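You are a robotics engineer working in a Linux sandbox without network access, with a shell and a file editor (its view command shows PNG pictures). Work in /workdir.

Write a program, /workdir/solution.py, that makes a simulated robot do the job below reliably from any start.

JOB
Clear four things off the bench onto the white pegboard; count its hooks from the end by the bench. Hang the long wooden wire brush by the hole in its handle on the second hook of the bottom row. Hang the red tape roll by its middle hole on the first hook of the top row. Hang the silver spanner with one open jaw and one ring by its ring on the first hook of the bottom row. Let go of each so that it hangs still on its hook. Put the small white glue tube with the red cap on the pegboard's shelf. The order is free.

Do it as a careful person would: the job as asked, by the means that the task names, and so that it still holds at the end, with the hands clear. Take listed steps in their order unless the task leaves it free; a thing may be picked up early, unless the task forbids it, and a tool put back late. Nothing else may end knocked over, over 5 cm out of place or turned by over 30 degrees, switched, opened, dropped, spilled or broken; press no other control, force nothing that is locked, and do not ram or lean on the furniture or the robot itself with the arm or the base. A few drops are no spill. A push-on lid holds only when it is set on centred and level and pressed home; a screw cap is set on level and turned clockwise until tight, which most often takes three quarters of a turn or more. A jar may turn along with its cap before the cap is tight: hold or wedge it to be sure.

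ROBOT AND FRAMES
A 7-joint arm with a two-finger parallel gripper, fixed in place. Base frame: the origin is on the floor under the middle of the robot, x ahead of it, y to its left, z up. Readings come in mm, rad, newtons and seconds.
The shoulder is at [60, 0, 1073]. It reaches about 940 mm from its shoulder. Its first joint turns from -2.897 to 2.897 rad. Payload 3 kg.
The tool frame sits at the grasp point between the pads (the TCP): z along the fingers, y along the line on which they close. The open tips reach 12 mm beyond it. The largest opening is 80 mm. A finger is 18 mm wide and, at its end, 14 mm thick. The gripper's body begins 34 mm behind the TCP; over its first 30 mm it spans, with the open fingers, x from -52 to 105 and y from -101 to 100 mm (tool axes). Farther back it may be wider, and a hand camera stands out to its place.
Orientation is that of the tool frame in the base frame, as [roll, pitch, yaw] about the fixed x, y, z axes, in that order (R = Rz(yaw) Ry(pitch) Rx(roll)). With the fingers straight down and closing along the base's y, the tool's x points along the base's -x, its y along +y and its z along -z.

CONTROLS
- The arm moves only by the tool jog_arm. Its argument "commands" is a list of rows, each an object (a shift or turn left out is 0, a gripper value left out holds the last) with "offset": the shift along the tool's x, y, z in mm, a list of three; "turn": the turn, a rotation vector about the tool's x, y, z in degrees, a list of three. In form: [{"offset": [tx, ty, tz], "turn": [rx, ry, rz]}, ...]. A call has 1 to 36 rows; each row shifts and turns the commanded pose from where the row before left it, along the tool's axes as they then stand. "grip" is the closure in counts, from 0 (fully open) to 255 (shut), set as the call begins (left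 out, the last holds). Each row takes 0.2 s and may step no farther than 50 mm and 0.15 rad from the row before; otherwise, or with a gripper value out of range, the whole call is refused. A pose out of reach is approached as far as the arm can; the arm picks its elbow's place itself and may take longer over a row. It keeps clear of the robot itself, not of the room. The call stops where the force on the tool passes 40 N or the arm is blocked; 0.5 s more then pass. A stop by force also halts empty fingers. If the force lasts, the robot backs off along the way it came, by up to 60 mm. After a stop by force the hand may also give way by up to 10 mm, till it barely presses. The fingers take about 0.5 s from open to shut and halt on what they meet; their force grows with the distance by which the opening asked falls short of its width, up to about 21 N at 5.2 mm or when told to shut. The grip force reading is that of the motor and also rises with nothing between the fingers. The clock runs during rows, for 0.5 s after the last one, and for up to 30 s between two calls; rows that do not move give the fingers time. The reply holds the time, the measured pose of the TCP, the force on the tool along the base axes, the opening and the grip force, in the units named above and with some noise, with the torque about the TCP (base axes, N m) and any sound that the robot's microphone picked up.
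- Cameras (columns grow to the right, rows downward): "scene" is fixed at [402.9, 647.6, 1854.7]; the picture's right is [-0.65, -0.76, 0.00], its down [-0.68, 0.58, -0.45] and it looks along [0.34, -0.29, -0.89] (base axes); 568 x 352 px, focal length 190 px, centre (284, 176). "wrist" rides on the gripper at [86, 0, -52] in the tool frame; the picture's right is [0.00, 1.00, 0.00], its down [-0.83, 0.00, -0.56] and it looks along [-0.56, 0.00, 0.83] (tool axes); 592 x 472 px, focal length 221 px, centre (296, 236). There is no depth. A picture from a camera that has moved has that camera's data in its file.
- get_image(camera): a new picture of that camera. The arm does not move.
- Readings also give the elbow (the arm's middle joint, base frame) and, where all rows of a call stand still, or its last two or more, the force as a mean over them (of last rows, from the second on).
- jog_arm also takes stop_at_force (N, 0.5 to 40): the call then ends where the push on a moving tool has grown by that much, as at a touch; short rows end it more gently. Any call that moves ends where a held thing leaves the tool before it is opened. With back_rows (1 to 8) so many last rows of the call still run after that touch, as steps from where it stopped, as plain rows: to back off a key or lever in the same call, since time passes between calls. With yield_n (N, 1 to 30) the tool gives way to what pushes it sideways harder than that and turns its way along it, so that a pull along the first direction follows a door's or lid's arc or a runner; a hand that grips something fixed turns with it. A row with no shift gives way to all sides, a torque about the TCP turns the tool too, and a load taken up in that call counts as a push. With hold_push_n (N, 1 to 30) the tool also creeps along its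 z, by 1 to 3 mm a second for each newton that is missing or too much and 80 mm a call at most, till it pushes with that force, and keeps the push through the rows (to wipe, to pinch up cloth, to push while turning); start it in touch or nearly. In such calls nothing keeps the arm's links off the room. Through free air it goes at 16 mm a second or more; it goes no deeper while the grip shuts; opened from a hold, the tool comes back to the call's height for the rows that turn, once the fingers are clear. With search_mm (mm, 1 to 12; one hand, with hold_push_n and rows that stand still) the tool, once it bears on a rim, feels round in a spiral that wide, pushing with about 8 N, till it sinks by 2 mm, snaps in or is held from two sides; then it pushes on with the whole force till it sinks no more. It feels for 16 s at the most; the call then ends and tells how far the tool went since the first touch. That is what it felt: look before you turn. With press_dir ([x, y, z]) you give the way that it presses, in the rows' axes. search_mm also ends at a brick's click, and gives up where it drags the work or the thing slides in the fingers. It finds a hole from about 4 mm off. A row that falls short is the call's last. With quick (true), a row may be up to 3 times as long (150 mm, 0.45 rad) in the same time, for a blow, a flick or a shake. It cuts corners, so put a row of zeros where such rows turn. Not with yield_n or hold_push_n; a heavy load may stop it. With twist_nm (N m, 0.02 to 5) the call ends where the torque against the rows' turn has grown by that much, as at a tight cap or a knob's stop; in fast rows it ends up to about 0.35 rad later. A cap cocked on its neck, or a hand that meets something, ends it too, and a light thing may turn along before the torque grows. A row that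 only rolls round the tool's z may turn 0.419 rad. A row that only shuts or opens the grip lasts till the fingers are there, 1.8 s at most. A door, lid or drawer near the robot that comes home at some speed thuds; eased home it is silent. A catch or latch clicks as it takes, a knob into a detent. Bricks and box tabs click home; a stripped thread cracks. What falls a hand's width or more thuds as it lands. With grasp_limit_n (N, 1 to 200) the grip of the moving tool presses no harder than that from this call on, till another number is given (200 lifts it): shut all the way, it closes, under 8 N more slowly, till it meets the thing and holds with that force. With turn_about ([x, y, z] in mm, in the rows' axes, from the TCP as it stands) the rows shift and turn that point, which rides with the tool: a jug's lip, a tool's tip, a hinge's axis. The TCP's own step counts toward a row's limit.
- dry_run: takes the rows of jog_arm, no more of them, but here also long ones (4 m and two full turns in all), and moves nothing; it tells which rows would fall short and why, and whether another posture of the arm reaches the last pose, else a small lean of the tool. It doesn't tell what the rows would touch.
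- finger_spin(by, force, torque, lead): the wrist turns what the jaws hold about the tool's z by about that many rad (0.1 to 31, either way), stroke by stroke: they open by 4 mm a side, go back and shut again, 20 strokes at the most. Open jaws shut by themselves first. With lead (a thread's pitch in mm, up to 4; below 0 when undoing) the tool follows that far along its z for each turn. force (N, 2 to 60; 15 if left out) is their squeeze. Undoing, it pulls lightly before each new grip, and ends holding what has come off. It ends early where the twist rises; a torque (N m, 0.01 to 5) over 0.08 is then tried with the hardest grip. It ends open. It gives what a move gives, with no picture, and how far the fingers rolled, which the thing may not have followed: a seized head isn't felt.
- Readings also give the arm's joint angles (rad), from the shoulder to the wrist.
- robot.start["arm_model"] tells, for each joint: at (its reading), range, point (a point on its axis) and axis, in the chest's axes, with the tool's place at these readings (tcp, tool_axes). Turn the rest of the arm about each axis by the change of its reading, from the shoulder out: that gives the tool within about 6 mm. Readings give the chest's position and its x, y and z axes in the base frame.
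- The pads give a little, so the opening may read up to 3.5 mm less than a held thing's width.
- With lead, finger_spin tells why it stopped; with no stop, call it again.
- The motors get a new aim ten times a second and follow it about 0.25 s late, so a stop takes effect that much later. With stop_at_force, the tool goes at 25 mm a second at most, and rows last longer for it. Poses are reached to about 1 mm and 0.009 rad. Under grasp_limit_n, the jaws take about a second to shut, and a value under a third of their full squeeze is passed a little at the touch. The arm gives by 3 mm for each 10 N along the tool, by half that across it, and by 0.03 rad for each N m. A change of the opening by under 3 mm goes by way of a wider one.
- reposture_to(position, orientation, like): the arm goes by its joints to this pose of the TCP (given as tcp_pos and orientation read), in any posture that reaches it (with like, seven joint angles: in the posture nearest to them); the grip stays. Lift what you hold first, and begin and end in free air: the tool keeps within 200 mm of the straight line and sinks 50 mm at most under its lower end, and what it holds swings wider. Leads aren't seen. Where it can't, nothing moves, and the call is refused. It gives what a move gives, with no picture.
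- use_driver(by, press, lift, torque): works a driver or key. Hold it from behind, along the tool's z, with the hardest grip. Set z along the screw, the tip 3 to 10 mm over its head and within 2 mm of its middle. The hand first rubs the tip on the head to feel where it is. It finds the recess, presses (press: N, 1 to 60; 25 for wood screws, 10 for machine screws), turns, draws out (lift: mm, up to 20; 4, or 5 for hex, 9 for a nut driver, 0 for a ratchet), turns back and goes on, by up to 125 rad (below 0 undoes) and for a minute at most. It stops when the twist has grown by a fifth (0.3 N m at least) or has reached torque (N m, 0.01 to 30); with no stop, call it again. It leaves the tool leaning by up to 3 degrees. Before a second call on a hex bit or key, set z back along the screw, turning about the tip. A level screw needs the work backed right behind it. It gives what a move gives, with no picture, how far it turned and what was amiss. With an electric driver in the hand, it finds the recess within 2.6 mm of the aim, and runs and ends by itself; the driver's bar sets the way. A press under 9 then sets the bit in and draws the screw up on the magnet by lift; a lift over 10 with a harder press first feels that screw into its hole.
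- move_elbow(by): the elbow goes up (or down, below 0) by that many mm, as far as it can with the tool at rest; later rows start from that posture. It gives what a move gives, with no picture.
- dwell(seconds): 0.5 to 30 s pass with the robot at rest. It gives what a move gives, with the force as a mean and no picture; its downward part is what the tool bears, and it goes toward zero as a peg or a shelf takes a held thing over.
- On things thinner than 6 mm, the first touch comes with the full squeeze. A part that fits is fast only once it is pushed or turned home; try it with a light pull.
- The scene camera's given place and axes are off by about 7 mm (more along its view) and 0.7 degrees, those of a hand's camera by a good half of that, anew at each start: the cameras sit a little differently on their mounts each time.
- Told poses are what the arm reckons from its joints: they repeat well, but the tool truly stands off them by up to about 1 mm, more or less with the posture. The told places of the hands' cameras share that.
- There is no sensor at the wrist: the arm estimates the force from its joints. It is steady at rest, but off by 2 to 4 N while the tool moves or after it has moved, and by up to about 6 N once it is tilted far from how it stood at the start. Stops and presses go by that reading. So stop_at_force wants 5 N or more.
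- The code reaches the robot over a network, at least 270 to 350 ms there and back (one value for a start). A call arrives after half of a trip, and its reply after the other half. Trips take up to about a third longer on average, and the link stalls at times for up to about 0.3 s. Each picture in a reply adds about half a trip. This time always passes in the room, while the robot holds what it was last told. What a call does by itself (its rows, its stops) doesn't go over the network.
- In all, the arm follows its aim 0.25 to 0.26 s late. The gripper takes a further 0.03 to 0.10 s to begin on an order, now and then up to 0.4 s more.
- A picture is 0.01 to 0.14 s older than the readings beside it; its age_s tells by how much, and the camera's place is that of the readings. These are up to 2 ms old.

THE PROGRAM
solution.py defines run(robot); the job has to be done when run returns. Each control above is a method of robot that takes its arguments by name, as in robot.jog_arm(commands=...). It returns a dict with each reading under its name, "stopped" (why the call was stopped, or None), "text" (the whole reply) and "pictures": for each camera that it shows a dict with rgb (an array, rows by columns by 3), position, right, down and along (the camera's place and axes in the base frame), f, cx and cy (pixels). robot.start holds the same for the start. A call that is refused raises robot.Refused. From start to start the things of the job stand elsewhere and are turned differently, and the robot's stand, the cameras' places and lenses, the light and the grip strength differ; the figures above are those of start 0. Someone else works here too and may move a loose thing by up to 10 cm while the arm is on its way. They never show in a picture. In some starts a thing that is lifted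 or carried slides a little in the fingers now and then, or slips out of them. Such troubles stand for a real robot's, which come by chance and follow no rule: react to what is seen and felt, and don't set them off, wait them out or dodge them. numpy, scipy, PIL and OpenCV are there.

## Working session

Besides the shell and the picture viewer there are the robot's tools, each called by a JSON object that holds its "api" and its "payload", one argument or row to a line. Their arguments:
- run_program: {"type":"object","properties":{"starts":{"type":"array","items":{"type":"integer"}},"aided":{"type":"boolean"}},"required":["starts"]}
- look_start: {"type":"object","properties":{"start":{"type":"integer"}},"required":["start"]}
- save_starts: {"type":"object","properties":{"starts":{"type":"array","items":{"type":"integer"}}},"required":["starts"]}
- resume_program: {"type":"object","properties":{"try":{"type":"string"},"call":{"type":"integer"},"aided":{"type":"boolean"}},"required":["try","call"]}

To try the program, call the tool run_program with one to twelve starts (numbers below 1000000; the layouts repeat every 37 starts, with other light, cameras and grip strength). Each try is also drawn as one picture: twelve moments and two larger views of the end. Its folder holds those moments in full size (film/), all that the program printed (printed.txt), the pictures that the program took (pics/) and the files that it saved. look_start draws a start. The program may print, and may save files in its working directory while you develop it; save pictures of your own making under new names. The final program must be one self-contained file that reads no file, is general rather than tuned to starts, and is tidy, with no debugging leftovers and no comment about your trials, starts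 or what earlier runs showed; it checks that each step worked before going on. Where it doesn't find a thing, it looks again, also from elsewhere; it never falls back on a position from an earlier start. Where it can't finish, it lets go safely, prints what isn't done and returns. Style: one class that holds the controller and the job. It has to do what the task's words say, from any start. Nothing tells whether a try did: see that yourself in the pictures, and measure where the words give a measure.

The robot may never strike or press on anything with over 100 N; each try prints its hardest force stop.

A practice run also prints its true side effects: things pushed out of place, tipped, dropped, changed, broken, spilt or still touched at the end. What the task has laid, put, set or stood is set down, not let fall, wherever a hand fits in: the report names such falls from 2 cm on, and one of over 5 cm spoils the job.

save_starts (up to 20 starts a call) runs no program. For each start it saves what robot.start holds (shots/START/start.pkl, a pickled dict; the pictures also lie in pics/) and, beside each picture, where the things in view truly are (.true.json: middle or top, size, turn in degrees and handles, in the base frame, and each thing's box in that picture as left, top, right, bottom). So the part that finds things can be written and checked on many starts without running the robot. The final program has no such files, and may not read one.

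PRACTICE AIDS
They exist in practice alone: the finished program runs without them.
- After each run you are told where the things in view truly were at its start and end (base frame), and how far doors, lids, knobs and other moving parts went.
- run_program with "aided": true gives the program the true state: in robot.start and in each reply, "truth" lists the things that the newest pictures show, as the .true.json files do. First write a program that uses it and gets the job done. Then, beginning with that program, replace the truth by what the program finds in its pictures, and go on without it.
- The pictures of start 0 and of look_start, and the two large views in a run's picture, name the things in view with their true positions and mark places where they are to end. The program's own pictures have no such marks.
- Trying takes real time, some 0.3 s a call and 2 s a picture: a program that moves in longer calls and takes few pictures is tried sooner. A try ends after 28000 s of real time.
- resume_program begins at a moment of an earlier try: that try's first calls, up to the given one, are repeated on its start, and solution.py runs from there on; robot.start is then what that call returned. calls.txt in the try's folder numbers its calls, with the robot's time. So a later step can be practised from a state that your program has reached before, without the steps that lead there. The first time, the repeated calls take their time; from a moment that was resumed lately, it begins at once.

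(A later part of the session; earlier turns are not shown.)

```bash
cd /workdir && cat src/70_job.py
```

```text
    # ------------------------------------------------------------ planning

    def grip_posture(self, thing, place, grip):
        """The posture from which the hand can go down to a grip on a thing that lies at a place, or None."""
        pose, opening = place @ grip_pose(thing, grip), thing.width + SPARE
        if grip.deep and clearance(carry_beads([pose], beads(finger_rods(opening))), [BENCH])[0] < 1:
            return None
        if self.hand_gap(thing, opening, pose @ HOVER, pose) < 4:
            return None
        return self.posture_for(pose @ HOVER, pose)

    def open_ways(self, thing, held, eases=(0.5, 0.25, 0.05)):
        """The ways to the board that are open to a thing held like that, each with the posture to begin it in."""
        for ease, way in product(eases, ways_to_board(thing, self.prongs.get(thing.name))):
            poses = way @ inverse(held)
            if self.hand_gap(thing, thing.width + SPARE, *poses) > 2:
                lowered = shift(z=-thing.play) @ poses[-1]
                posture = self.posture_for(*poses, lowered, lowered @ shift(z=-25), least_ease=ease)
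                if posture is not None:
                    yield way, posture

    def final_grip(self, thing, place):
        """A grip in which a thing can be taken from a place and brought to the board, and its posture; or None."""
        def crampedness(grip):
            return max(0, 15 - self.hand_gap(thing, thing.width + SPARE, place @ grip_pose(thing, grip))) // 6

        for ease, grip in product((0.25, 0.1), sorted(thing.grips, key=crampedness)):
            posture = self.grip_posture(thing, place, grip)
            if posture is not None and any(self.open_ways(thing, held_pose(thing, grip), [ease])):
                return grip, posture
        return None

    def plan_fetch(self, thing):
        return self.final_grip(thing, self.lying[thing.name])

    def free_places(self, thing, near):
        """The places where a thing would lie wholly on the bench and clear of the others."""
        return (place for place in open_places(near) if self.thing_gaps(thing, [place])[0] > 25
                and carry(place, beads(thing.rods)[:, :3])[:, 1].min() > BENCH[0][1])

    def better_places(self, thing, near):
        """The places from which a thing could be brought to the board."""
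        if thing is SPANNER:
            return (place for place in EDGE_PLACES
                    if self.thing_gaps(thing, [place])[0] > 25 and self.final_grip(thing, place))
        return (place for place in self.free_places(thing, near)
                if all(self.final_grip(thing, place @ turn(Z, slack)) for slack in (-12, 12)))

    def plan_slide(self, thing):
        """For a thing that can't be taken as it lies: a grip, its posture and a path to a better place; or None."""
        place = self.lying[thing.name]
        goals = list(islice(self.better_places(thing, place), 4))
        grips = (grip for grip in sliding_grips(thing) if self.grip_posture(thing, place, grip) is not None)
        for grip in islice(grips, 12):
            for goal, unturned in product(goals, (0, 0.5, 1)):
                inside = shift(y=max(0, 190 - goal[1, 3])) @ goal
                legs = [shift(*unturned * (inside - place)[:3, 3]) @ place, inside, goal]
                path = [place, *subdivide(place, legs, 10, 0.08)]
                gaps, poses = self.thing_gaps(thing, path), path @ grip_pose(thing, grip)
                if gaps.min() > min(4, gaps[0] - 1) and self.hand_gap(thing, thing.width, *poses) > 3:
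                    posture = self.posture_for(poses[0] @ HOVER, *poses[::2], poses[-1] @ HOVER)
                    if posture is not None:
                        return grip, posture, path
        return None

    def plan_rake(self, thing):
        """For a thing that no grip suits: the tool behind it, its posture and the pull that rakes it out; or None."""
        place, fingers = self.lying[thing.name], beads(finger_rods(RAKE_OPENING))
        for length, yaw, x, lean in product((90, 45), (180, 270, 225, 315, 0), (0, 25, -25, 50, -50, 68, -68), (-15, -28)):
            pull = carry(turn(Z, yaw), X)
            over = place @ grip_pose(thing, Grip(x, yaw - heading(place[:3, 0]), lean))
            starts = [shift(*-behind * pull) @ over for behind in range(130, -30, -2)]
            gaps = clearance(carry_beads(starts, fingers), rods=carry_rods(place, thing.rods))
            if gaps.min() > -6 or gaps[0] < 2 or (place[:3, 3] + length * pull)[1] < min(place[1, 3] - 1, 200):
                continue
            start, stroke = starts[np.argmax(gaps < 2) - 1], shift(*length * pull)
            poses = start @ HOVER, start, stroke @ start, stroke @ start @ HOVER
            gap_before, *gaps = self.thing_gaps(thing, [place, *subdivide(place, [stroke @ place], 15, 1)])
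            if self.hand_gap(thing, RAKE_OPENING, *poses) > 3 and min(gaps) > min(4, gap_before - 1):
                posture = self.posture_for(*poses)
                if posture is not None:
                    return inverse(place) @ start, posture, stroke
        return None

    # ------------------------------------------------------------ on the bench

    def check_place(self, thing):
        """Sees that a thing still lies about where it did, and gives its pose."""
        place, picture = self.lying[thing.name], self.look()
        guesses = [place @ shift(x) for x in (0, -5, 5)]
        seen, share = best_fit(picture, thing.outline, guesses, ABOUT_FLAT)
        if DEBUG: print("still", thing.name[:4], round(share, 2), between(place, seen)[:3], end=" ")
        if share < 0.5:
            seen = spot(thing, [picture])
        if seen is None or norm((seen - place)[:3, 3]) > 15:
            raise Setback(f"the {thing.name} is not where it was")
        seen = shift(*seen[:2, 3], BENCH_TOP) @ turn(Z, heading((place if thing is TAPE else seen)[:3, 0]))
        if norm(between(place, seen)[3:]) > 0.2:
            raise Setback(f"the {thing.name} lies otherwise than it did")
        self.lying[thing.name] = seen
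        return seen

    def reach_down(self, thing, tool, opening, posture):
        """Lowers the tool to a pose in a thing's frame, with a look before each leg."""
        self.tries[thing.name] += 1
        self.set_opening(opening)
        if DEBUG: print("\ntake", thing.name, self.lying[thing.name][:2, 3], between(FINGERS_DOWN, tool), end=" ")
        self.travel(self.lying[thing.name] @ tool @ HOVER, posture)
        self.move(self.check_place(thing) @ tool @ shift(z=-thing.level - 22), step=15)
        pose = self.check_place(thing) @ tool
        if self.hand_gap(thing, opening, self.tool, pose) < 0:
            raise Setback(f"there is no room to reach the {thing.name}")
        self.jog(*(pose @ shift(z=z) for z in (-4, -2.5, -1, 0)), step=4, stop_at_force=9)
        if DEBUG: print("\ndown", between(pose, self.tool)[:3], self.force, end=" ")
        if self.tool[2, 3] > pose[2, 3] + 3:
            raise Setback(f"the fingers met something on their way down to the {thing.name}")

    def take(self, thing, grip, posture):
        """Shuts the fingers on a thing."""
        self.reach_down(thing, grip_pose(thing, grip), thing.width + SPARE, posture)
        self.set_opening(0)
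        if DEBUG: print("shut", self.opening, self.force)
        if abs(self.opening - thing.width) > 6:
            self.set_opening(thing.width + SPARE)
            raise Setback(f"the fingers missed the {thing.name}")
        del self.lying[thing.name]
        self.thing, self.held = thing, held_pose(thing, grip)

    def let_go(self):
        self.set_opening(self.opening + SPARE)
        self.thing = None

    def set_down(self, pose):
        self.jog(shift(z=-3) @ pose, step=2, stop_at_force=7)
        self.let_go()
        self.move(self.tool @ HOVER, step=15)

    def slide(self, thing, grip, posture, path):
        self.take(thing, grip, posture)
        self.move(*shift(z=4) @ path @ grip_pose(thing, grip))
        if DEBUG: print("slid", self.opening)
        self.set_down(path[-1] @ grip_pose(thing, grip))

    def rake(self, thing, tool, posture, stroke):
        self.reach_down(thing, tool, RAKE_OPENING, posture)
        start = shift(z=1) @ self.tool
        self.jog(start, stroke @ start, step=5, stop_at_force=15)
        self.move(shift(*-0.2 * stroke[:3, 3]) @ self.tool @ HOVER, step=15)

    def put_back(self):
        """Lays what the fingers hold on a free part of the bench."""
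        for place in islice(self.free_places(self.thing, shift(-400, 260, BENCH_TOP)), 100):
            pose = place @ inverse(self.held)
            posture = self.posture_for(pose @ HOVER, pose)
            if posture is not None and self.hand_gap(self.thing, self.opening + SPARE, pose @ HOVER, pose) > 2:
                self.travel(pose @ HOVER, posture)
                self.set_down(pose)
                return
        raise Setback(f"there is no room to lay the {self.thing.name} down")

    # ------------------------------------------------------------ at the board

    def check_hold(self):
        """Sees how the thing sits in the fingers now."""
        if not self.holding():
            raise Setback(f"the {self.thing.name} slipped out of the fingers")
        if self.thing is TUBE:      # the fingers hide all of it but its end
            return
        picture = self.look()._replace(pose=self.mount)
        held, share = best_fit(picture, self.thing.outline, [self.held], GRIPPED)
        if share < 0.58:
            held, share = best_fit(picture, self.thing.outline, SLIPS @ self.held, GRIPPED)
        if DEBUG: print("hold", between(self.held, held), round(share, 2), self.force, joint_slack(self.arm, self.posture[None]), end=" ")
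        if share < 0.48:
            raise Setback(f"the {self.thing.name} sits badly in the fingers")
        self.held = held

    def hole_offset(self, place):
        """How far the held thing's hole is from where it would be at a place."""
        return (self.tool @ self.held @ self.thing.hole - place @ self.thing.hole)[:3, 3]

    def follow(self, way, trail):
        """Leads the held thing along a way and lowers it. Tells whether it bears there; notes its steps in trail."""
        thing = self.thing
        for place, step, allowed in [(way[1], 12, np.inf)] + [(place, 4, 7) for place in way[1:]]:
            trail.append(self.tool)
            if self.hand_gap(thing, self.opening, self.tool, place @ inverse(self.held)) < -2:
                return False
            self.jog(place @ inverse(self.held), step=step, angle=step / 100)
            self.check_hold()
            if DEBUG: print("lag", self.hole_offset(place))
            if norm(self.hole_offset(place)) > allowed:
                return False
        trail.append(self.tool)
        down = -Z if thing is TUBE or thing is TAPE else -way[-1][:3, 0]
        self.jog(shift(*(thing.play + 7) * down) @ self.tool, step=1, stop_at_force=6)
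        self.check_hold()
        if DEBUG: print("sunk", thing.name, self.hole_offset(way[-1]) @ down - thing.play)
        return -max(4.5, 0.8 * thing.play) < self.hole_offset(way[-1]) @ down - thing.play < 4.5

    def approach(self, thing):
        """Carries the held thing to the beginning of a way to its place, and gives that way."""
        for way, posture in islice(self.open_ways(thing, self.held), 4):
            with suppress(NoWay):
                self.travel(way[0] @ inverse(self.held), posture)
                self.check_hold()
                return way
        raise Setback(f"the arm found no way to the board with the {thing.name}")

    def deliver(self, thing):
        """Brings the held thing to its place on the board and lets go once it bears there."""
        for nudge in NUDGES:
            way, trail = self.approach(thing), []
            try:
                if self.follow(nudge @ way, trail):
                    self.let_go()
                    return
            finally:
                if self.holding():
                    self.jog(*reversed(trail), step=4, angle=0.04)
                else:
                    self.jog(self.tool @ shift(z=-65), step=10)
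        raise Setback(f"the {thing.name} would not go onto its place")

    def shows_on_board(self, thing, place):
        """Whether a new picture shows a thing at its place on the board."""
        picture = self.look()
        if thing is TUBE:
            shelf = np.stack(np.meshgrid(np.arange(-95, 0), place[1, 3] + np.arange(-80, 80), SHELF_TOP + 12), -1)
            shade = np.log(sample(picture.rgb, project(picture, shelf[:, :, 0])) + 10)
            if DEBUG: print("red", (shade[..., 0] - shade[..., 1] > 0.7).sum())
            return (shade[..., 0] - shade[..., 1] > 0.7).sum() > 60
        seen, share = best_fit(picture, thing.outline, [place], HANGING)
        if DEBUG: print("shows", thing.name, round(share, 2), between(place, seen))
        return share > 0.5

    def confirm(self, thing):
        """Sees that a thing stays where it was let go; looks from more places if it doesn't show."""
        best_way = ways_to_board(thing, self.prongs.get(thing.name))[0]
        place = self.placed[thing.name] = shift(z=-thing.play) @ best_way[-1]
        if self.shows_on_board(thing, place):
            return
        for offset, up in (((-190, 0, 150), Z), ((-190, 90, 110), -Z), ((-200, -70, 130), Z)):
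            with suppress(Setback):
                self.travel(looking(place[:3, 3] + offset, place[:3, 3], up) @ inverse(self.mount))
                if self.shows_on_board(thing, place):
                    return
        del self.placed[thing.name]
        raise Setback(f"the {thing.name} did not stay on the board")

    # ------------------------------------------------------------ the job

    def left_over(self):
        return [thing for thing in THINGS.values() if thing.name not in self.placed]

    def fetch(self, thing, grip, posture):
        self.take(thing, grip, posture)
        self.move(self.tool @ HOVER, step=12)
        self.deliver(thing)
        self.confirm(thing)

    def stand_back(self):
        """Takes the hand away from the board, lets all come to rest and sees that it is still in place."""
        self.set_opening(0)
        self.travel(OVERVIEW)
        self.read(self.robot.dwell(seconds=5))
        for name in list(self.placed):
            self.confirm(THINGS[name])

    def next_step(self):
        """Clears one thing away, or else moves one to where it can be taken. Tells whether there was one."""
        self.survey(self.left_over())
        things = sorted((THINGS[name] for name in self.lying), key=lambda thing: self.tries[thing.name] // 3)
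        moves = [(self.plan_fetch, self.fetch), (self.plan_slide, self.slide), (self.plan_rake, self.rake)]
        for self.leeway, (plan_move, move), thing in product((0, 8, 16), moves, things):
            if plan := plan_move(thing):
                move(thing, *plan)
                return True
        for thing in self.left_over():      # what is gone from the bench may have been left on the board
            if self.tries[thing.name] and thing.name not in self.lying:
                with suppress(Setback):
                    self.confirm(thing)
        return False

    def recover(self):
        """Gets the hand off the bench and empty."""
        self.read(self.robot.dwell(seconds=1))
        if self.tool[2, 3] < BENCH_TOP + 70:
            self.jog(self.tool @ HOVER, step=15)
        if self.holding():
            self.put_back()
        self.thing = None

    def clear_bench(self):
        idle = 0
        for _ in range(20):
            try:
                self.recover()
                if self.left_over() and idle < 2:
                    idle = 0 if self.next_step() else idle + 1
                else:
                    self.stand_back()
                    return
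            except Setback as setback:
                print(f"Setback: {setback}")
        self.recover()

    def run(self):
        try:
            self.measure_board()
            self.clear_bench()
        except Setback as setback:
            print(f"Gave up: {setback}")
        for thing in self.left_over():
            print(f"Not done: the {thing.name} is not on the pegboard.")
```

```bash
cd /workdir && cat src/10_geom.py src/20_pictures.py src/30_shapes.py src/40_arm.py
```

```text
"""Clears a wire brush, a tape roll, a spanner and a glue tube from the bench onto the pegboard.

Lengths are in mm, poses are 4 x 4 matrices. Once the pegboard is found, all poses are in the
room frame: x into the board from its face, y towards the bench from its last column of holes,
z up from the floor.
"""
from collections import namedtuple
from contextlib import suppress
from itertools import islice, product
from operator import itemgetter

import cv2
import numpy as np
from scipy import ndimage
from scipy.interpolate import PchipInterpolator
from scipy.optimize import least_squares
from scipy.spatial import cKDTree
from scipy.spatial.transform import Rotation

X, Y, Z = np.eye(3)


# ---------------------------------------------------------------- geometry

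def norm(v):
    return np.sqrt(np.einsum("...i,...i", v, v))


def unit(v):
    return v / np.maximum(norm(v), 1e-9)[..., None]


def frame(axes=np.eye(3), origin=(0, 0, 0)):
    pose = np.eye(4)
    pose[:3, :3], pose[:3, 3] = axes, origin
    return pose


def shift(x=0, y=0, z=0):
    return frame(origin=(x, y, z))


def turn(axis, degrees):
    return frame(Rotation.from_rotvec(axis * np.radians(degrees)).as_matrix())


def twist(v):
    """The pose made of a shift and a rotation vector."""
    return frame(cv2.Rodrigues(np.array(v[3:], float))[0], v[:3])


def inverse(pose):
    return frame(pose[:3, :3].T, -pose[:3, 3] @ pose[:3, :3])


def between(a, b):
    """The shift and rotation vector, in the axes of a, that lead from a to b."""
    step = inverse(a) @ b
    return np.r_[step[:3, 3], Rotation.from_matrix(step[:3, :3]).as_rotvec()]


def carry(pose, points):
    return np.asarray(points) @ pose[:3, :3].T + pose[:3, 3]


def heading(v):
    return np.degrees(np.arctan2(v[1], v[0]))


def roll_pitch_yaw(pose):
    yaw = heading(pose[:3, 0])
    rest = turn(Z, -yaw) @ pose
    return np.radians([-heading(rest[1, 1:]), -heading(rest[::2, 0]), yaw])


def subdivide(start, poses, step, angle):
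    """The poses along straight legs through the given ones, at most step mm and angle rad apart."""
    path = []
    for goal in poses:
        leg = between(start, goal)
        count = max(1, int(np.ceil(max(norm(leg[:3]) / step, norm(leg[3:]) / angle))))
        path += [start @ twist(leg * (i + 1) / count) for i in range(count)]
        start = goal
    return path


def segment_distance(points, a, b):
    points, way = points - a, np.subtract(b, a)
    return norm(points - np.clip(points @ way / max(way @ way, 1e-9), 0, 1)[..., None] * way)


def box_distance(points, low, high):
    outside = np.maximum(np.subtract(low, points), np.subtract(points, high))
    deepest = np.maximum(np.maximum(outside[..., 0], outside[..., 1]), outside[..., 2])
    return norm(np.maximum(outside, 0)) + np.minimum(deepest, 0)


def beads(rods):
    """Spheres (x, y, z, radius) that fill the rods; a rod is two ends and a radius."""
    return np.concatenate([np.linspace([*a, r], [*b, r], int(0.7 * norm(np.subtract(a, b)) / r) + 2)
                           for a, b, r in rods])


def carry_beads(poses, spheres):
    """The spheres at each of many poses."""
    poses = np.asarray(poses)
    placed = np.tile(spheres, (len(poses), 1, 1))
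    placed[..., :3] = spheres[:, :3] @ poses[:, :3, :3].transpose(0, 2, 1) + poses[:, None, :3, 3]
    return placed


def carry_rods(pose, rods):
    return [(carry(pose, a), carry(pose, b), r) for a, b, r in rods]


def clearance(spheres, boxes=(), rods=()):
    """For each set of spheres, its smallest gap to the boxes and rods."""
    centres, gap = spheres[..., :3], np.inf
    for low, high in boxes:
        gap = np.minimum(gap, box_distance(centres, low, high))
    for a, b, radius in rods:
        gap = np.minimum(gap, segment_distance(centres, a, b) - radius)
    return (gap - spheres[..., 3]).min(-1)


def looking(eye, target, up=Z):
    """The pose of a camera at eye that looks at target."""
    along = unit(np.subtract(target, eye))
    right = unit(np.cross(along, up))
    return frame(np.c_[right, np.cross(along, right), along], eye)


FINGERS_DOWN = turn(X, 180)


def facing(dip, roll=0):
    """The tool pointing along x, dipped by so many degrees; with no roll, the camera is on top."""
    return turn(Y, dip - 90) @ FINGERS_DOWN @ turn(Z, roll)


# ---------------------------------------------------------------- pictures

Picture = namedtuple("Picture", "rgb pose f centre free")   # free: pixels that the hand doesn't hide


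def told_pose(shot):
    return frame(Rotation.from_matrix(np.c_[shot["right"], shot["down"], shot["along"]]).as_matrix(), shot["position"])


def project(picture, points):
    local = carry(inverse(picture.pose), points)
    return local[..., :2] / np.maximum(local[..., 2:], 1) * picture.f + picture.centre


def rays(picture, pixels):
    flat = (pixels - picture.centre) / picture.f
    return np.concatenate([flat, np.ones_like(flat[..., :1])], -1) @ picture.pose[:3, :3].T


def sample(image, pixels, method=cv2.INTER_LINEAR):
    """The image's values at a two-dimensional array of pixels; zero outside of it."""
    return cv2.remap(image, np.clip(pixels, -9, 9999).astype(np.float32), None, method)


def in_view(picture, pixels):
    return sample(picture.free, pixels, cv2.INTER_NEAREST) > 0


def blur(image, sigma):
    return cv2.GaussianBlur(image.astype(np.float32), (0, 0), sigma)


def edge_normals(picture, points, tangents):
    pixels = project(picture, points)
    return pixels, unit(project(picture, points + 0.1 * tangents) - pixels)[..., ::-1] * (1, -1)


def nearest_edges(picture, pixels, normals, reach):
    """For each pixel, how far along its normal the likeliest edge lies, and that edge's contrast."""
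    offsets = np.arange(-2.5 * reach - 1, 2.5 * reach + 1.01, 0.25)
    line = pixels[:, None] + normals[:, None] * offsets[:, None]
    along = normals[:, None, ::-1] * (1, -1)
    profile = sum(sample(picture.rgb, line + k * along, cv2.INTER_CUBIC) for k in (-1.5, 0, 1.5)) / 3
    slope, offsets = norm(profile[:, 4:] - profile[:, :-4]), offsets[3:-3]
    before, here, after = slope[:, :-2], slope[:, 1:-1], slope[:, 2:]
    peaks = here * (here >= before) * (here > after)
    best = np.arange(len(pixels)), (np.sqrt(peaks) * np.exp(-0.5 * (offsets / reach) ** 2)).argmax(1)
    fine = 0.125 * (after - before)[best] / np.maximum((2 * here - before - after)[best], 1e-3)
    return offsets[best[1]] + np.clip(fine, -0.2, 0.2), peaks[best]


def outline_in_view(picture, outline, pose):
    """The points of a shape's outline that a picture can show, their pixels and the normals there."""
    points, tangents = outline(carry(inverse(pose), picture.pose[:3, 3]))
    pixels, normals = edge_normals(picture, carry(pose, points), tangents @ pose[:3, :3].T)
    seen = in_view(picture, pixels[None])[0]
    return points[seen], pixels[seen], normals[seen]


def fit_outline(picture, outline, pose, prior, spread, reaches):
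    """Moves a shape till its outline lies on the picture's edges.

    spread tells how far each of the pose's six freedoms may be from the prior pose. Gives the pose
    and the share of the outline that lies on an edge.
    """
    share, expected = 0, len(outline_in_view(picture, outline, prior)[0])
    for reach in reaches:
        points, pixels, normals = outline_in_view(picture, outline, pose)
        if len(points) < 12:
            return pose, 0
        offset, contrast = nearest_edges(picture, pixels, normals, reach)
        trust = np.minimum(contrast / 10, 1)
        moves = [project(picture, carry(pose @ twist(v), points)) - pixels for v in np.eye(6) * 1e-4]
        jacobian = (np.array(moves) * normals).sum(-1).T / 1e-4
        stiffness, strain, step = np.diag(1 / np.square(spread)), between(prior, pose), np.zeros(6)
        for scale in np.geomspace(reach, 0.4 * reach, 5):
            weighted = jacobian.T * trust / (1 + ((offset - jacobian @ step) / scale) ** 2) ** 2
            step = np.linalg.solve(weighted @ jacobian + stiffness, weighted @ offset - stiffness @ strain)
        pose = pose @ twist(step)
        share = trust @ np.exp(-0.5 * ((offset - jacobian @ step) / 0.8) ** 2) / max(len(points), expected)
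    return pose, share


def best_fit(picture, outline, guesses, spread):
    """Fits a shape from each of several guesses, of which the first is the likeliest, and keeps the best fit."""
    return max((fit_outline(picture, outline, guess, guesses[0], spread, reaches)
                for guess, reaches in product(guesses, ((10, 6, 4, 3, 2, 1.5), (3, 2, 1.5, 1.5)))), key=itemgetter(1))


# ---------------------------------------------------------------- shapes
# A shape is a function that gives the points and tangents of its outline as seen from an eye.
# A thing's frame has its origin on the bench under its middle, z up and x towards its hole or cap.

def loft(x, half_width, half_height, middle, power=2.0):
    """A smooth body along x with superelliptic cross-sections."""
    angle = np.linspace(0, 2 * np.pi, 41) + 0.01
    radius = (abs(np.cos(angle)) ** power + abs(np.sin(angle)) ** power) ** (-1 / power)
    mesh = np.stack([np.outer(x, np.ones(41)), np.outer(half_width, radius * np.cos(angle)),
                     middle[:, None] + np.outer(half_height, radius * np.sin(angle))], -1)
    normals = unit(np.cross(np.gradient(mesh, axis=1), np.gradient(mesh, axis=0))).reshape(-1, 3)
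    index, mesh = np.arange(len(normals)).reshape(len(x), -1), mesh.reshape(-1, 3)
    a = np.r_[index[:, :-1].ravel(), index[:-1, ::3].ravel()]
    b = np.r_[index[:, 1:].ravel(), index[1:, ::3].ravel()]

    def outline(eye):
        facing = ((eye - mesh) * normals).sum(1)
        crossing = facing[a] * facing[b] < 0
        i, j = a[crossing], b[crossing]
        t = (facing[i] / (facing[i] - facing[j]))[:, None]
        points = mesh[i] * (1 - t) + mesh[j] * t
        return points, unit(np.cross(normals[i] * (1 - t) + normals[j] * t, eye - points))
    return outline


def wall(corners, top, foot=None):
    """An upright wall along a line of corners, with the material on its left."""
    corners = np.asarray(corners, float)
    run = np.r_[0, np.cumsum(norm(np.diff(corners, axis=0)))]
    line = np.c_[[np.interp(np.arange(0.5, run[-1], 1.5), run, c) for c in corners.T]].T
    line = np.c_[line, np.zeros(len(line))]
    tangents = unit(np.gradient(line, axis=0))

    def outline(eye):
        if foot is None:
            return line + top * Z, tangents
        shown = (unit(eye - line) * np.cross(tangents, Z)).sum(1) > 0.15
        return np.r_[line + top * Z, line[shown] + foot * Z], np.r_[tangents, tangents[shown]]
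    return outline


def arc(x, y, radius, start=0, end=360):
    angle = np.radians(np.linspace(start, end, 40))
    return np.c_[x + radius * np.cos(angle), y + radius * np.sin(angle)]


def joined(*shapes):
    return lambda eye: tuple(np.concatenate(part) for part in zip(*(shape(eye) for shape in shapes)))


def brush_wood():
    end = np.cos(np.linspace(0.3, np.pi / 2, 7))
    x = np.r_[-119 - 15.5 * end, np.arange(-114, -30, 4), np.arange(-30, 121, 2), 122.5 + 13 * end[::-1]]
    taper = (1 - end ** 1.68) ** (1 / 1.68)
    taper = np.r_[taper, np.ones(len(x) - 14), taper[::-1]]
    width = PchipInterpolator([-115, -60, -12, -2, 6, 14, 22, 40, 70, 100, 122],
                              [15.05, 15.2, 15, 13.35, 11, 9.8, 9.4, 9.73, 10.63, 11.6, 12.1])
    return loft(x, width(np.clip(x, -115, 122)) * taper,
                np.interp(x, [-10, 20, 70, 122], [8.5, 7.9, 7.3, 7.2]) * taper,
                np.interp(x, [-135, -10, 20, 70, 135], [28.5, 28.7, 30.1, 31.3, 33.3]), 3.2)


def spanner_shape():
    x = np.linspace(-59, 65, 60)
    width = np.interp(x, [-60, -50, -40, 0, 30, 55, 66], [9.2, 7.8, 7.1, 6.2, 6, 6.1, 7.1])
    return joined(loft(x, width, np.full(60, 2), np.linspace(3.2, 4.4, 60), 3),
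                  wall(arc(76.2, 0, 10.85, -135, 135), 8.1, 0.5), wall(arc(76.2, 0, 10.15), 8.8),
                  wall(arc(76.2, 0, 7.3, 360, 0), 8.8),
                  wall(arc(-72.3, 0, 14.6, 45, 130), 6.2, 0), wall(arc(-72.3, 0, 14.6, -130, -45), 6.2, 0))


def tube_shape():
    x = np.r_[-35.2, -35.15, np.arange(-35, 35.1, 1), 35.8, 35.95, 36]
    stations = [-35.2, -35, 19, 21, 22, 35, 35.8, 36]
    return loft(x, np.interp(x, stations, [0.5, 10.8, 8.7, 7.5, 8.2, 8, 7.5, 0.5]),
                np.interp(x, stations, [0.1, 0.6, 8.6, 7.5, 8.2, 8, 7.5, 0.5]), 6.4 + 0.16 * x)


def tape_shape():
    return joined(wall(arc(0, 0, 27.8), 18, 0), wall(arc(0, 0, 20.3, 360, 0), 18))


# ---------------------------------------------------------------- the arm

Arm = namedtuple("Arm", "base points axes at limits tool")

# The links behind joints 3 to 6 as rods, from the shoulder, with all joints at zero.
LINK_RODS = {
    2: [((0, 0, 120), (0, 0, 256), 58), ((82, 10, 316), (82, 60, 316), 55)],
    3: [((82, -10, 316), (82, -60, 316), 55), ((0, 0, 376), (0, 0, 420), 57)],
    4: [((0, 0, 470), (0, 20, 500), 57), ((0, 65, 535), (0, 95, 650), 36), ((0, -5, 700), (0, 82, 700), 52)],
    5: [((-88, 0, 640), (-88, 0, 725), 50)],
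}
# The palm, the camera and the wrist in the tool frame.
HAND_RODS = ([((x, -91, z), (x, 91, z), 12) for x, z in ((-6, -46), (6, -46), (-13, -90), (13, -90))]
             + [((x, -16, z), (x, 16, z), 12) for x, z in ((94, -64), (72, -70), (95, -90), (55, -95))]
             + [((0, -80, -68), (0, 80, -68), 23), ((-42, 0, -54), (-42, 0, -100), 12),
                ((0, 0, -120), (0, 0, -150), 46), ((40, 0, -123), (68, 0, -123), 21)])
# The camera pole, its head and the robot's column in the base frame.
STAND_RODS = [((-150, 178, 700), (-150, 178, 1560), 25), ((-150, 148, 1530), (-150, 208, 1530), 70),
              ((40, 0, 0), (40, 0, 890), 90)]


def finger_rods(opening):
    tip, root = opening / 2 + 7, opening / 2 + 17
    return [rod for side in (-1, 1) for rod in [((0, side * (tip + 3), -8), (0, side * root, -30), 11)]
            + [((x, side * tip, 6), (x, side * tip, -4), 7) for x in (-4, 4)]]


def arm_from(readings):
    model = readings["arm_model"]
    chest = frame(np.transpose(readings["chest axes"]), readings["chest position"])
    tool = frame(Rotation.from_matrix(np.transpose(model["tool_axes"])).as_matrix(), model["tcp"])
    limits = np.array(model["range"])
    limits[2] = -1.7, 1.7       # keeps the elbow up
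    return Arm(np.eye(4), carry(chest, model["point"]), unit(model["axis"] @ chest[:3, :3].T),
               np.array(model["at"]), limits, chest @ tool)


def link_moves(arm, postures):
    """For each posture, how each link is moved from where the arm model has it."""
    screws = np.zeros((7, 4, 4))
    screws[:, :3, :3] = np.cross(np.eye(3), arm.axes[:, None])
    screws[:, :3, 3] = np.cross(arm.points, arm.axes)
    angle = (postures - arm.at)[..., None, None]
    moves = np.eye(4) + np.sin(angle) * screws + (1 - np.cos(angle)) * (screws @ screws)
    for k in range(7):
        moves[:, k] = (moves[:, k - 1] if k else arm.base) @ moves[:, k]
    return moves


def tool_poses(arm, postures):
    return link_moves(arm, postures)[:, 6] @ arm.tool


def link_beads(arm, postures):
    upright = link_moves(arm._replace(base=np.eye(4)), np.zeros((1, 7)))[0]
    moves = link_moves(arm, postures)
    return np.concatenate([carry_beads(moves[:, k] @ inverse(upright[k]) @ shift(*arm.points[1]), beads(rods))
                           for k, rods in LINK_RODS.items()], axis=1)


def reach(arm, postures, pose, rounds):
    """Bends each posture towards a tool pose. Gives the postures and which of them got there."""
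    for _ in range(rounds):
        moves = link_moves(arm, postures)
        tools = moves[:, 6] @ arm.tool
        miss = np.c_[(pose[:3, 3] - tools[:, :3, 3]) / 1000,
                     Rotation.from_matrix(pose[:3, :3] @ tools[:, :3, :3].transpose(0, 2, 1)).as_rotvec()]
        axes = np.einsum("nkij,kj->nki", moves[..., :3, :3], arm.axes)
        points = np.einsum("nkij,kj->nki", moves[..., :3, :3], arm.points) + moves[..., :3, 3]
        jacobian = np.concatenate([np.cross(axes, tools[:, None, :3, 3] - points) / 1000, axes], -1)
        damped = jacobian.transpose(0, 2, 1) @ jacobian + 1e-4 * np.eye(6)
        step = (jacobian @ np.linalg.solve(damped, miss[..., None]))[..., 0]
        postures = np.clip(postures + step / np.maximum(1, abs(step).max(1, keepdims=True) / 0.4), *arm.limits.T)
    return postures, norm(miss) < 1e-3


def joint_slack(arm, postures):
    """How far each posture is from a joint's limit or a stretched elbow, in rad."""
    slack = np.minimum(postures - arm.limits[:, 0], arm.limits[:, 1] - postures).min(1)
    return np.minimum(slack, postures[:, 3] - 0.6)
```

```bash
cd /workdir && cat src/45_board.py src/50_things.py; cat dev/tail.py dev/mk.sh dev/s.sh dev/o.sh
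```

```text
# ---------------------------------------------------------------- the pegboard

PITCH = 25.4
BENCH_TOP, SHELF_TOP = 820, 1108
BENCH = ((-2000, 124, 0), (20, 1000, BENCH_TOP))
SHELF = ((-100, -712, 1090), (0, -178, SHELF_TOP))
HOOK_SPACE = ((-135, -730, 1280), (0, -40, 1560))
FIXED_BOXES = [
    ((20, -2000, 0), (200, 2000, 2500)),            # wall
    ((0, -730, 1000), (20, 13, 1612)),              # board
    ((-135, -730, 1490), (0, -430, 1560)),          # far hooks, top row
    ((-135, -730, 1285), (0, -570, 1350)),          # far hooks, bottom row
    ((-101, -712, 1090), (-96, -178, 1122)),        # the shelf's lip
    ((-2000, 500, 0), (20, 1000, 870)),             # gear at the back of the bench
    ((-2000, 600, 0), (20, 1000, 2500)),            # taller gear and the wall lamp
]
GOOSENECK = [(-307, 459, 830), (-298, 456, 884), (-278, 453, 905), (-187, 436, 965), (-95, 445, 1018), (-60, 467, 1094)]
MAGNIFIER_RODS = [((-355, 470, 830), (-305, 455, 830), 28), ((-60, 505, 1149), (-60, 505, 1149), 70),
                  *((a, b, 17) for a, b in zip(GOOSENECK, GOOSENECK[1:]))]
# The tool's y, z, yaw, dip and roll for the pictures of the board.
BOARD_VIEWS = [(-200, 1470, 0, 30, 180), (-370, 1440, 30, 28, 170), (-10, 1420, -25, 34, 200),
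               (-140, 1480, -25, 12, 265), (20, 1520, -25, 0, 345), (-190, 1530, 5, -5, 0),
               (-230, 1380, 0, 0, 0), (0, 1370, -20, 5, 0)]


def dark_dots(picture):
    """The middles of small dark spots on a light ground."""
    grey = picture.rgb.mean(2)
    ground = blur(cv2.morphologyEx(grey, cv2.MORPH_CLOSE, np.ones((17, 17))), 2)
    dark = (1 - grey / np.maximum(ground, 1)) * (ground > 60)
    count, labels, stats, _ = cv2.connectedComponentsWithStats((dark > 0.2).astype(np.uint8))
    dots = np.reshape(ndimage.center_of_mass(dark - 0.17, labels, np.arange(1, count)), (-1, 2))[:, ::-1]
    sides, area = stats[1:, 2:4], stats[1:, 4]
    hidden = ndimage.minimum(picture.free, labels, np.arange(1, count)) == 0
    return dots[(area >= 2) & (area > 0.4 * sides.prod(1)) & (sides.max(1) < np.minimum(18, 3 * sides.min(1) + 1))
                & ~hidden]


def on_board(picture, pixels):
    """The y and z at which the pixels' rays meet the board's plane."""
    eye, sight = picture.pose[:3, 3], rays(picture, pixels)
    return (eye - sight * eye[0] / np.maximum(sight[..., :1], 0.05))[..., 1:]


def solid_cells(cells):
    """Which lattice cells belong to the largest closed patch."""
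    index = tuple((cells - cells.min(0)).astype(int).T)
    taken = np.zeros(np.max(index, 1) + 1, bool)
    taken[index] = True
    patches = ndimage.label(ndimage.binary_opening(taken, np.ones((2, 3))))[0][index]
    return (patches > 0) & (patches == np.bincount(patches, patches > 0).argmax())


def rough_board(picture):
    """From a picture posed in the base frame: the base's x, y and yaw in the room, and the height of a row of holes."""
    dots, best = dark_dots(picture), (0,)
    block = np.array(list(product((-1, 0, 1), repeat=2)))
    for yaw in np.arange(-70, 71, 4) - heading(picture.pose[:3, 2]):
        sight = carry(turn(Z, yaw), rays(picture, dots))
        ahead = sight[:, 0] > 0.3
        if ahead.sum() > 40:
            flat = sight[ahead, 1:] / sight[ahead, :1]
            tree = cKDTree(flat)
            spacing = np.median(tree.query(flat, 3)[0][:, 2])
            misfit = tree.query(flat[:, None] + block * spacing)[0].max(1) / spacing
            score = np.maximum(0.2 - misfit, 0).sum()
            if score > best[0]:
                best = score, yaw, PITCH / spacing, dots[ahead], flat / spacing, misfit.argmin()
    if best[0] < 1:
        return None
    _, yaw, distance, dots, places, seed = best
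    places = places - places[seed]
    for radius in (1.5, 2.5, 4, 6, 9, 14, 22, 50):
        cells = places.round()
        good = (abs(places - cells).max(1) < 0.2) & (norm(cells) <= radius)
        if good.sum() < 7:
            return None
        places = cv2.perspectiveTransform(dots[None], cv2.findHomography(dots[good], cells[good])[0])[0]
    good[good] = solid_cells(cells[good])
    if good.sum() < 50:
        return None
    dots, cells = dots[good], cells[good] - (cells[good, 0].max(), 0)
    eye = carry(turn(Z, yaw), picture.pose[:3, 3])
    return least_squares(lambda v: hole_errors(picture, v, dots, cells), [-distance - eye[0], 0, yaw, eye[2]]).x


def base_in_room(placing):
    return shift(*placing[:2]) @ turn(Z, placing[2])


def hole_errors(picture, placing, dots, cells):
    holes = np.c_[np.zeros(len(cells)), cells * PITCH + (0, placing[3])]
    return (project(picture._replace(pose=base_in_room(placing) @ picture.pose), holes) - dots).ravel()


def match_holes(picture, row_height):
    """The dots of a picture that are holes of the board, and their columns and rows."""
    dots = dark_dots(picture)
    spots = on_board(picture, dots)
    places = (spots - (0, row_height)) / PITCH
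    nearest = places[np.argsort(norm(spots - picture.pose[1:3, 3]))[:120]]
    places -= np.angle(np.exp(2j * np.pi * nearest).sum(0)) / (2 * np.pi)
    good = abs(places - places.round()).max(1) < 0.2
    if good.any():
        good[good] = solid_cells(places[good].round())
    return dots[good], places[good].round()


def calibrate(pictures, placing):
    """Refines the placing together with the camera's error on its mount, taking in one picture after another."""
    def errors(v):
        return np.concatenate([hole_errors(picture._replace(pose=picture.pose @ twist(v[4:])), v, *holes)
                               for picture, holes in zip(pictures, matches)] + [v[4:7] / (5, 5, 15), v[7:] / 0.01])

    values = np.r_[placing, np.zeros(6)]
    for count in range(1, len(pictures) + 2):
        matches = [match_holes(picture._replace(pose=base_in_room(values) @ picture.pose @ twist(values[4:])),
                               values[3]) for picture in pictures[:count]]
        values = least_squares(errors, values, loss="soft_l1", f_scale=0.5, x_scale="jac").x
    misfit = np.median(abs(errors(values)))
    values[1] -= PITCH * max(cells[:, 0].max(initial=-99) for _, cells in matches)
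    return values[:4], twist(values[4:]), misfit


# A hook's prong leaves the board a little under a row of holes, rises gently and ends in a steep tip.
Prong = namedtuple("Prong", "y z length")
PRONG_DROP, PRONG_RADIUS, TIP_LENGTH = 20.75, 2.2, 19.3
TIP_RUNS = np.linspace(2, TIP_LENGTH - 1, 16)
SHANK_WAY, TIP_WAY = carry(turn(Y, 4), -X), carry(turn(Y, 66.3), -X)


def on_prongs(prongs, runs):
    """The points that lie so many mm from the tip along each prong."""
    prongs, past_bend = np.asarray(prongs)[..., None, :], np.asarray(runs, float)[:, None] - TIP_LENGTH
    return (prongs[..., :1] * Y + prongs[..., 1:2] * Z + (prongs[..., 2:] - np.maximum(past_bend, 0)) * SHANK_WAY
            - np.minimum(past_bend, 0) * TIP_WAY)


def without_holes(picture, row_height):
    pixels = np.stack(np.meshgrid(*map(np.arange, picture.free.shape[::-1])), -1)
    places = (on_board(picture, pixels) - (0, row_height)) / PITCH
    holes = cv2.dilate((norm(places - places.round()) < 0.13).astype(np.uint8), np.ones((3, 3)))
    return picture._replace(free=picture.free * (1 - holes))


def wire_evidence(pictures, lines):
    """From 0 to 1, how plainly the pictures show a dark wire along each straight line of points."""
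    total = count = 0
    for picture in pictures:
        shade, sight = np.log(picture.rgb.mean(2) + 5), lines - picture.pose[:3, 3]
        aside = unit(np.cross(sight, lines[:, -1:] - lines[:, :1]))
        aside *= PRONG_RADIUS + 1.3 * norm(sight)[..., None] / picture.f
        pixels = [project(picture, lines + side * aside) for side in (-1, 0, 1)]
        left, middle, right = (sample(shade, p) for p in pixels)
        seen = np.all([in_view(picture, p) for p in pixels], axis=0)
        total += (np.tanh((np.minimum(left, right) - middle) / 0.15) * seen).mean(1)
        count += seen.mean(1)
    return total / np.maximum(count, 2)


def measure_prong(pictures, y, z):
    """The prong that best fits the pictures where a wire leaves the board at y and z."""
    column = PITCH * round(y / PITCH)
    options = np.array([(column if abs(y - column) < 3 else y, z, length) for length in np.arange(35, 140, 0.25)])
    evidence = wire_evidence(pictures, on_prongs(options, TIP_RUNS))
    return Prong(*options[ndimage.gaussian_filter1d(evidence, 4).argmax()])


def find_hooks(pictures, row_height):
    """The bottom row and the top row of hooks, each from the bench's end on. A hook is a list of prongs."""
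    plain = [without_holes(picture, row_height) for picture in pictures]
    rows, across = [], np.arange(0, -420, -0.7)
    for z in np.arange(row_height % PITCH + 46 * PITCH, 1600, PITCH) - PRONG_DROP:
        stubs = on_prongs([(y, z, 46) for y in across], TIP_LENGTH + np.linspace(0, 32, 24))
        shanks = ndimage.gaussian_filter1d(wire_evidence(plain, stubs), 1)
        hooks, weight = [], 0
        for peak in np.flatnonzero((shanks > 0.12) & (shanks == ndimage.maximum_filter1d(shanks, 35))):
            prong = measure_prong(pictures, across[peak], z)
            evidence = shanks[peak] + wire_evidence(plain, on_prongs([prong], TIP_RUNS))[0]
            if DEBUG and evidence > .35: print(f'{z:.0f}/{prong.y:.0f}:{evidence:.2f}', end=' ')
            if evidence > 0.75:
                if not hooks or hooks[-1][-1].y - prong.y > 35:
                    hooks.append([])
                hooks[-1].append(prong)
                weight += evidence
        rows.append((weight, z, hooks))
    return [hooks for _, _, hooks in sorted(sorted(rows)[-2:], key=lambda row: row[1])]


# ---------------------------------------------------------------- the things

# rods: the room that it takes up; strokes: its look from above, by colour; level: the height of that look;
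# width: its size between the fingers; tips: how far over the bench the fingertips take it;
# hole: the frame of its hole, z through it; play: how far it sinks from the end of its way till it bears;
# grips: the grips that suit its place on the board, best first.
Thing = namedtuple("Thing", "name outline rods strokes level width tips hole play grips")
# x: where along the thing; yaw: 0 has the camera towards its hole or cap; lean: above 0 lifts the camera;
# deep: the fingers reach down past the bench's edge.
Grip = namedtuple("Grip", "x yaw lean deep", defaults=[False])

BRUSH = Thing(
    "wire brush", joined(brush_wood(), wall(arc(123.6, 0, 4.25, 360, 0), 40)),
    rods=[((-118, 0, 19), (-15, 0, 19), 19), ((-15, 0, 29), (124, 0, 31), 12)],
    strokes={"pale": [((-120, 0), (-12, 0), 14), ((-12, 0), (70, 0), 9), ((70, 0), (124, 0), 11)]},
    level=33, width=30, tips=12, hole=shift(123.6, 0, 33) @ FINGERS_DOWN, play=1,
    grips=[Grip(-33, 0, lean) for lean in (0, 8, -6)])
SPANNER = Thing(
    "spanner", spanner_shape(),
    rods=[((-65, 0, 0), (80, 0, 1), 8), ((-72, 0, -3), (-72, 0, -3), 16)],
    strokes={"grey": [((-62, 0), (64, 0), 6)] + [stroke for y in (-1, 1) for stroke in (
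        ((-80, 10 * y), (-56, 5 * y), 4), ((70, 7 * y), (82, 7 * y), 2))]},
    level=5, width=12, tips=0.8, hole=shift(76.2, 0, 4.5) @ FINGERS_DOWN, play=5,
    grips=[Grip(x, 0, lean, deep=True) for lean in (0, 10) for x in (22, 27, 32, 38)])
TAPE = Thing(
    "tape roll", tape_shape(),
    rods=[((0, 0, 0), (0, 0, 0), 31)],
    strokes={"red": [(a, b, 3) for a, b in zip(arc(0, 0, 24), arc(0, 0, 24)[1:])]},
    level=16, width=55, tips=2, hole=shift(0, 0, 9) @ FINGERS_DOWN, play=7,
    grips=[Grip(0, yaw, lean) for lean in (0, -15, 15) for yaw in range(0, 360, 15)])
TUBE = Thing(
    "glue tube", tube_shape(),
    rods=[((-26, 0, 0), (27, 0, 9), 11)],
    strokes={"grey": [((-26, 0), (12, 0), 9)], "red": [((28, 0), (29, 0), 7)]},
    level=8, width=19, tips=1.5, hole=frame(), play=16,
    grips=[Grip(9, yaw, lean) for lean in (-15, -25) for yaw in (0, 180)])

THINGS = {thing.name: thing for thing in (TUBE, TAPE, BRUSH, SPANNER)}

# The tool's x, y and yaw for the pictures of the bench, and for a second look.
BENCH_VIEWS = [[(-190, 250, -90), (-410, 250, -90), (-630, 250, -90)],
               [(-780, 330, -70), (-530, 330, -110), (-330, 260, -150), (-170, 160, -110)]]
PLAN_STEP = 2
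PLAN = np.stack(np.meshgrid(np.arange(-1000, 30, PLAN_STEP), np.arange(40, 600, PLAN_STEP), BENCH_TOP), -1)[:, :, 0]
BARE_BENCH = (BENCH[0], (BENCH[1][0], 476, BENCH_TOP))
# How freely the pose of a thing is fitted.
LYING, ABOUT_FLAT = (30, 30, 0.01, 1e-4, 1e-4, 0.3), (30, 30, 0.3, 0.005, 0.005, 0.3)
GRIPPED, HANGING = (6, 0.5, 3, 0.02, 0.2, 0.02), (8, 8, 8, 0.2, 0.2, 0.2)


def colour_maps(pictures, level):
    """The bench as from straight above: for each colour, 1 where it shows, -1 where it doesn't and 0 where unknown."""
    totals, weights = np.zeros((2, 3, *PLAN.shape[:2]), np.float32)
    for picture in pictures:
        points, eye = PLAN + level * Z, picture.pose[:3, 3]
        pixels = project(picture, points)
        behind = eye + (points - eye) * (eye[2] - BENCH_TOP) / (eye[2] - BENCH_TOP - level)
        seen = in_view(picture, pixels)
        bench = seen & (box_distance(behind - 5 * Z, *BARE_BENCH) < -4)
        if bench.sum() < 500:
            continue
        shade = np.log(sample(picture.rgb, pixels) + 10)
        tint = shade - np.median(shade[bench], axis=0)
        red = np.clip((tint[..., 0] - tint[..., 1] - 0.15) / 0.2, 0, 1)
        coolness = tint[..., 2] - tint[..., 0]
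        ground = cv2.medianBlur(np.clip(128 + 200 * tint[..., 1] * bench, 0, 255).astype(np.uint8), 51)
        pale = np.clip((tint[..., 1] - (ground / 200 - 0.64) - 0.04) / 0.12, 0, 1)
        pale *= np.clip((0.4 - coolness) / 0.15, 0, 1)
        weight = np.array([seen, bench, seen]) * unit(eye - points)[..., 2] ** 6
        totals += weight * (2 * np.array([red, np.clip((coolness - 0.12) / 0.2, 0, 1), pale]) - 1)
        weights += weight
    return dict(zip(("red", "grey", "pale"), totals / (weights + 1e-4)))


def match_map(thing, maps, yaw):
    """Up to 1, how well the thing, turned by yaw, matches the colour maps at each place."""
    half, matches = int(max(norm(np.array(rod[:2])).max() + rod[2] for rod in thing.rods) / PLAN_STEP) + 8, []
    for colour, strokes in thing.strokes.items():
        inside = np.zeros((2 * half + 1, 2 * half + 1), np.uint8)
        for a, b, radius in strokes:
            ends = (np.array([a, b]) @ turn(Z, yaw)[:2, :2].T / PLAN_STEP + half).round().astype(int)
            cv2.line(inside, *ends.tolist(), 1, max(1, int(2 * radius / PLAN_STEP) - 1))
        away = cv2.distanceTransform(1 - inside, cv2.DIST_L2, 3)
        around = (away > 1.5) & (away < 5.5)
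        stencil = inside / inside.sum() - around / around.sum()
        matches.append(cv2.filter2D(maps[colour], -1, stencil.astype(np.float32) / 2, borderType=cv2.BORDER_CONSTANT))
    return np.min(matches, axis=0) * (box_distance(PLAN, *BARE_BENCH) < 10)


def spot(thing, pictures):
    """The pose of a thing on the bench, or None if the pictures don't show it."""
    maps, peaks = colour_maps(pictures, thing.level), []
    for yaw in range(0, 360, 4):
        match = match_map(thing, maps, yaw)
        peaks.append((match.max(), shift(*PLAN.reshape(-1, 3)[match.argmax()]) @ turn(Z, yaw)))
    best = max(peaks, key=itemgetter(0))
    turned_round = max((peak for peak in peaks if peak[1][:3, 0] @ best[1][:3, 0] < -0.98), key=itemgetter(0))
    rim = carry(best[1], thing.outline(1e4 * Z)[0])
    picture = max(pictures, key=lambda p: in_view(p, project(p, rim)[None])[0] @ unit(p.pose[:3, 3] - rim)[:, 2])
    fits = [(match, *best_fit(picture, thing.outline, [pose @ shift(x) for x in (0, -8, 8)], LYING))
            for match, pose in (best, turned_round)]
    match, pose, share = max(fits, key=lambda fit: 3 * fit[0] + fit[2])
    if DEBUG: print(thing.name, *(f"{f[0]:.2f}/{f[2]:.2f}" for f in fits), end=" ")
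    return pose if match > 0.3 and match + share > 0.95 else None


def grip_pose(thing, grip):
    """The tool in the thing's frame."""
    lean = np.radians(grip.lean)
    height = 2 if grip.deep else thing.tips + 12.3 * np.cos(lean) + 9 * abs(np.sin(lean))
    return shift(grip.x, 0, height) @ turn(Z, grip.yaw) @ FINGERS_DOWN @ turn(Y, grip.lean)


def held_pose(thing, grip):
    """The thing in the tool frame. The round tape roll counts as unturned in any grip."""
    return inverse(grip_pose(thing, grip._replace(yaw=0) if thing is TAPE else grip))


def sliding_grips(thing):
    """All grips that will do to slide a thing over the bench, best first."""
    middle, length = -8 if thing is SPANNER else thing.grips[0].x, beads(thing.rods)[:, 0].max()
    grips = {Grip(middle + x * length, yaw, lean) for x, yaw, lean in product(
        (0, -0.25, 0.25, -0.45, 0.5, 0.75), {grip.yaw for grip in thing.grips} | {180}, (0, -15, -28, 20, 35))}
    return sorted(grips, key=lambda grip: (abs(grip.x - middle) / 3 + abs(grip.lean) / 2, grip))


def open_places(place):
    """Places in the open middle of the bench, the ones nearest to a given pose first."""
    places = [shift(x, y, BENCH_TOP) @ turn(Z, heading(place[:3, 0]) + yaw)
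              for x, y, yaw in product(range(-640, -150, 60), range(190, 400, 50), range(-150, 181, 30))]
    return sorted(places, key=lambda other: norm(between(place, other) * (1, 1, 1, 80, 80, 80)))


# Places at which the spanner's ring end juts out over the bench's edge, while its weight stays on the bench.
EDGE_PLACES = [shift(x, BENCH[0][1] + 13, BENCH_TOP) @ turn(Z, -90) for x in range(-200, -600, -60)]


# A way lists the poses of a thing from free air to just over its place on the board.

def threading_way(thing, prong, past_bend, steepest, flattest, roll):
    """The hole slides down the prong's tip, tilts round the bend and goes on along the shank."""
    way = []
    for run in (-24, -10, -3, 5, 12, 15, 17, 19, 21, 23, TIP_LENGTH + past_bend):
        before, here, after = on_prongs(prong, [run - 7, run, run + 7])
        dip = np.clip(-heading((after - before)[::2]), flattest, steepest)
        rise = shift(np.interp(run, (15, 19), (0, 0.8)))
        way.append(shift(*(before + 2 * here + after) / 4) @ facing(dip, roll) @ rise @ inverse(thing.hole))
    return [shift(-70) @ way[0]] + way


def ways_to_board(thing, prong):
    """The ways that a thing can take to its place, best first."""
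    if thing is BRUSH:
        return [threading_way(thing, prong, 6, 62, 21.5, roll) for roll in (0, -12, 12, -22, 22)]
    if thing is SPANNER:
        return [threading_way(thing, prong, 16, 45, dip, roll) for dip, roll in ((0, 0), (10, 0), (20, 0), (20, -15))]
    if thing is TAPE:
        tip = on_prongs(prong, [0])[0]
        return [[shift(*tip) @ shift(x, 0, z) @ facing(0, roll) @ inverse(thing.hole)
                 for x, z in ((-90, -9), (-25, -9), (2, -9), (22, -18), (31, -28))] for roll in (0, 180, 90, -90)]
    return [[shift(x - 50, -470, SHELF_TOP + z) @ turn(Z, yaw) for x, z in ((-130, 70), (0, 45), (0, 16))]
            for yaw in (0, 180)]


np.set_printoptions(suppress=True,precision=2,linewidth=190)
import pickle,io,traceback,builtins
DEBUG=1;LIMIT=700
_out=io.StringIO()
def print(*a,**k): builtins.print(*a,file=_out,**k)
class Spy:
    def __init__(s,r): s.r=r;s.start=r.start;s.Refused=r.Refused;s.n=-1;s.last={};s.t=0;s.calls=[]
    def __getattr__(s,name):
        def f(**k):
            s.n+=1
            if s.n>LIMIT: raise RuntimeError('too many calls')
            try: o=getattr(s.r,name)(**k)
            except s.Refused as e: print(f'[{s.n}] refused',name);s.calls.append((name,k,str(e)));raise
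            s.calls.append((name,k,{a:b for a,b in o.items() if a not in('pictures','text')}));s.last=o;s.t=o.get('time_s',s.t)
            if o.get('stopped') and 'as much as' not in o['stopped']: print(f'[{s.n}] !! STOP',name,o['stopped'])
            for l in o['text'].split('\n'):
                if 'sound' in l or 'heard' in l: print(f'[{s.n}] !!',l)
            return o
        return f
class Dev(PegboardJob):
    log=[]
    def look(s):
        p=super().look();s.log.append(dict(tool=inverse(s.arm.base)@s.tool,q=s.posture,opening=s.opening,held=s.held,thing=s.thing and s.thing.name,truth=s.robot.last.get('truth'),call=s.robot.n,why=traceback.extract_stack()[-2].name))
        print(f'<{len(s.log)-1}@{s.robot.n}>',end=' ');return p
def run(robot):
    j=Dev(Spy(robot))
    try: j.run()
    except Exception: print('!!',traceback.format_exc()[-600:])
    pickle.dump(dict(log=j.log,calls=j.robot.calls,mount=j.mount,base=j.arm.base,placed=j.placed,prongs={k:tuple(v) for k,v in j.prongs.items()}),open('log.pkl','wb'))
    open('out.txt','w').write(_out.getvalue())
#!/bin/bash
cd /workdir; cat src/[1-8]*.py "$@" > solution.py; python -c "import ast;ast.parse(open('/workdir/solution.py').read())"
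#!/bin/bash
# s.sh RUN : one-line story per start
for d in /workdir/runs/$(printf %03d $1)_*; do echo -n "== ${d##*start}: "; grep -o "Setback.*\|Not done.*\|!! heard.*\|!! STOP.*limit at [0-9]*\|sunk.*\|shows [a-z ]* [0-9.]*\|slid.*\|^take [a-z]*\|shut [0-9.]*\|!! Trace.*\|.*Error:.*" $d/out.txt | sed 's/  */ /g; s/\(\.[0-9][0-9]\)[0-9]*/\1/; s/; the comm.*//; s/(the read.*//; s/^take //; s/sunk [a-z ]*/sunk /; s/shows [a-z ]*/ok /; s/stopped in row [0-9]*: //; s/the force on the tool passed its limit at/F/' | tr '\n' '|'; echo; done
#!/bin/bash
# o.sh RUN START [from-line] : log without routine lines
grep -v "^<[0-9@]*> hold.* lag\|refused rep" /workdir/runs/$(printf %03d $1)_start$2/out.txt | sed 's/; the commanded pose is now the measured one//; s/  */ /g; s/<[0-9@]*> \(<[0-9@]*> \)*\(<[0-9@]*>\)/\2/; s/hold .* sunk/sunk/' | cut -c1-${W:-170} | sed -n "${3:-1,\$}p"
```

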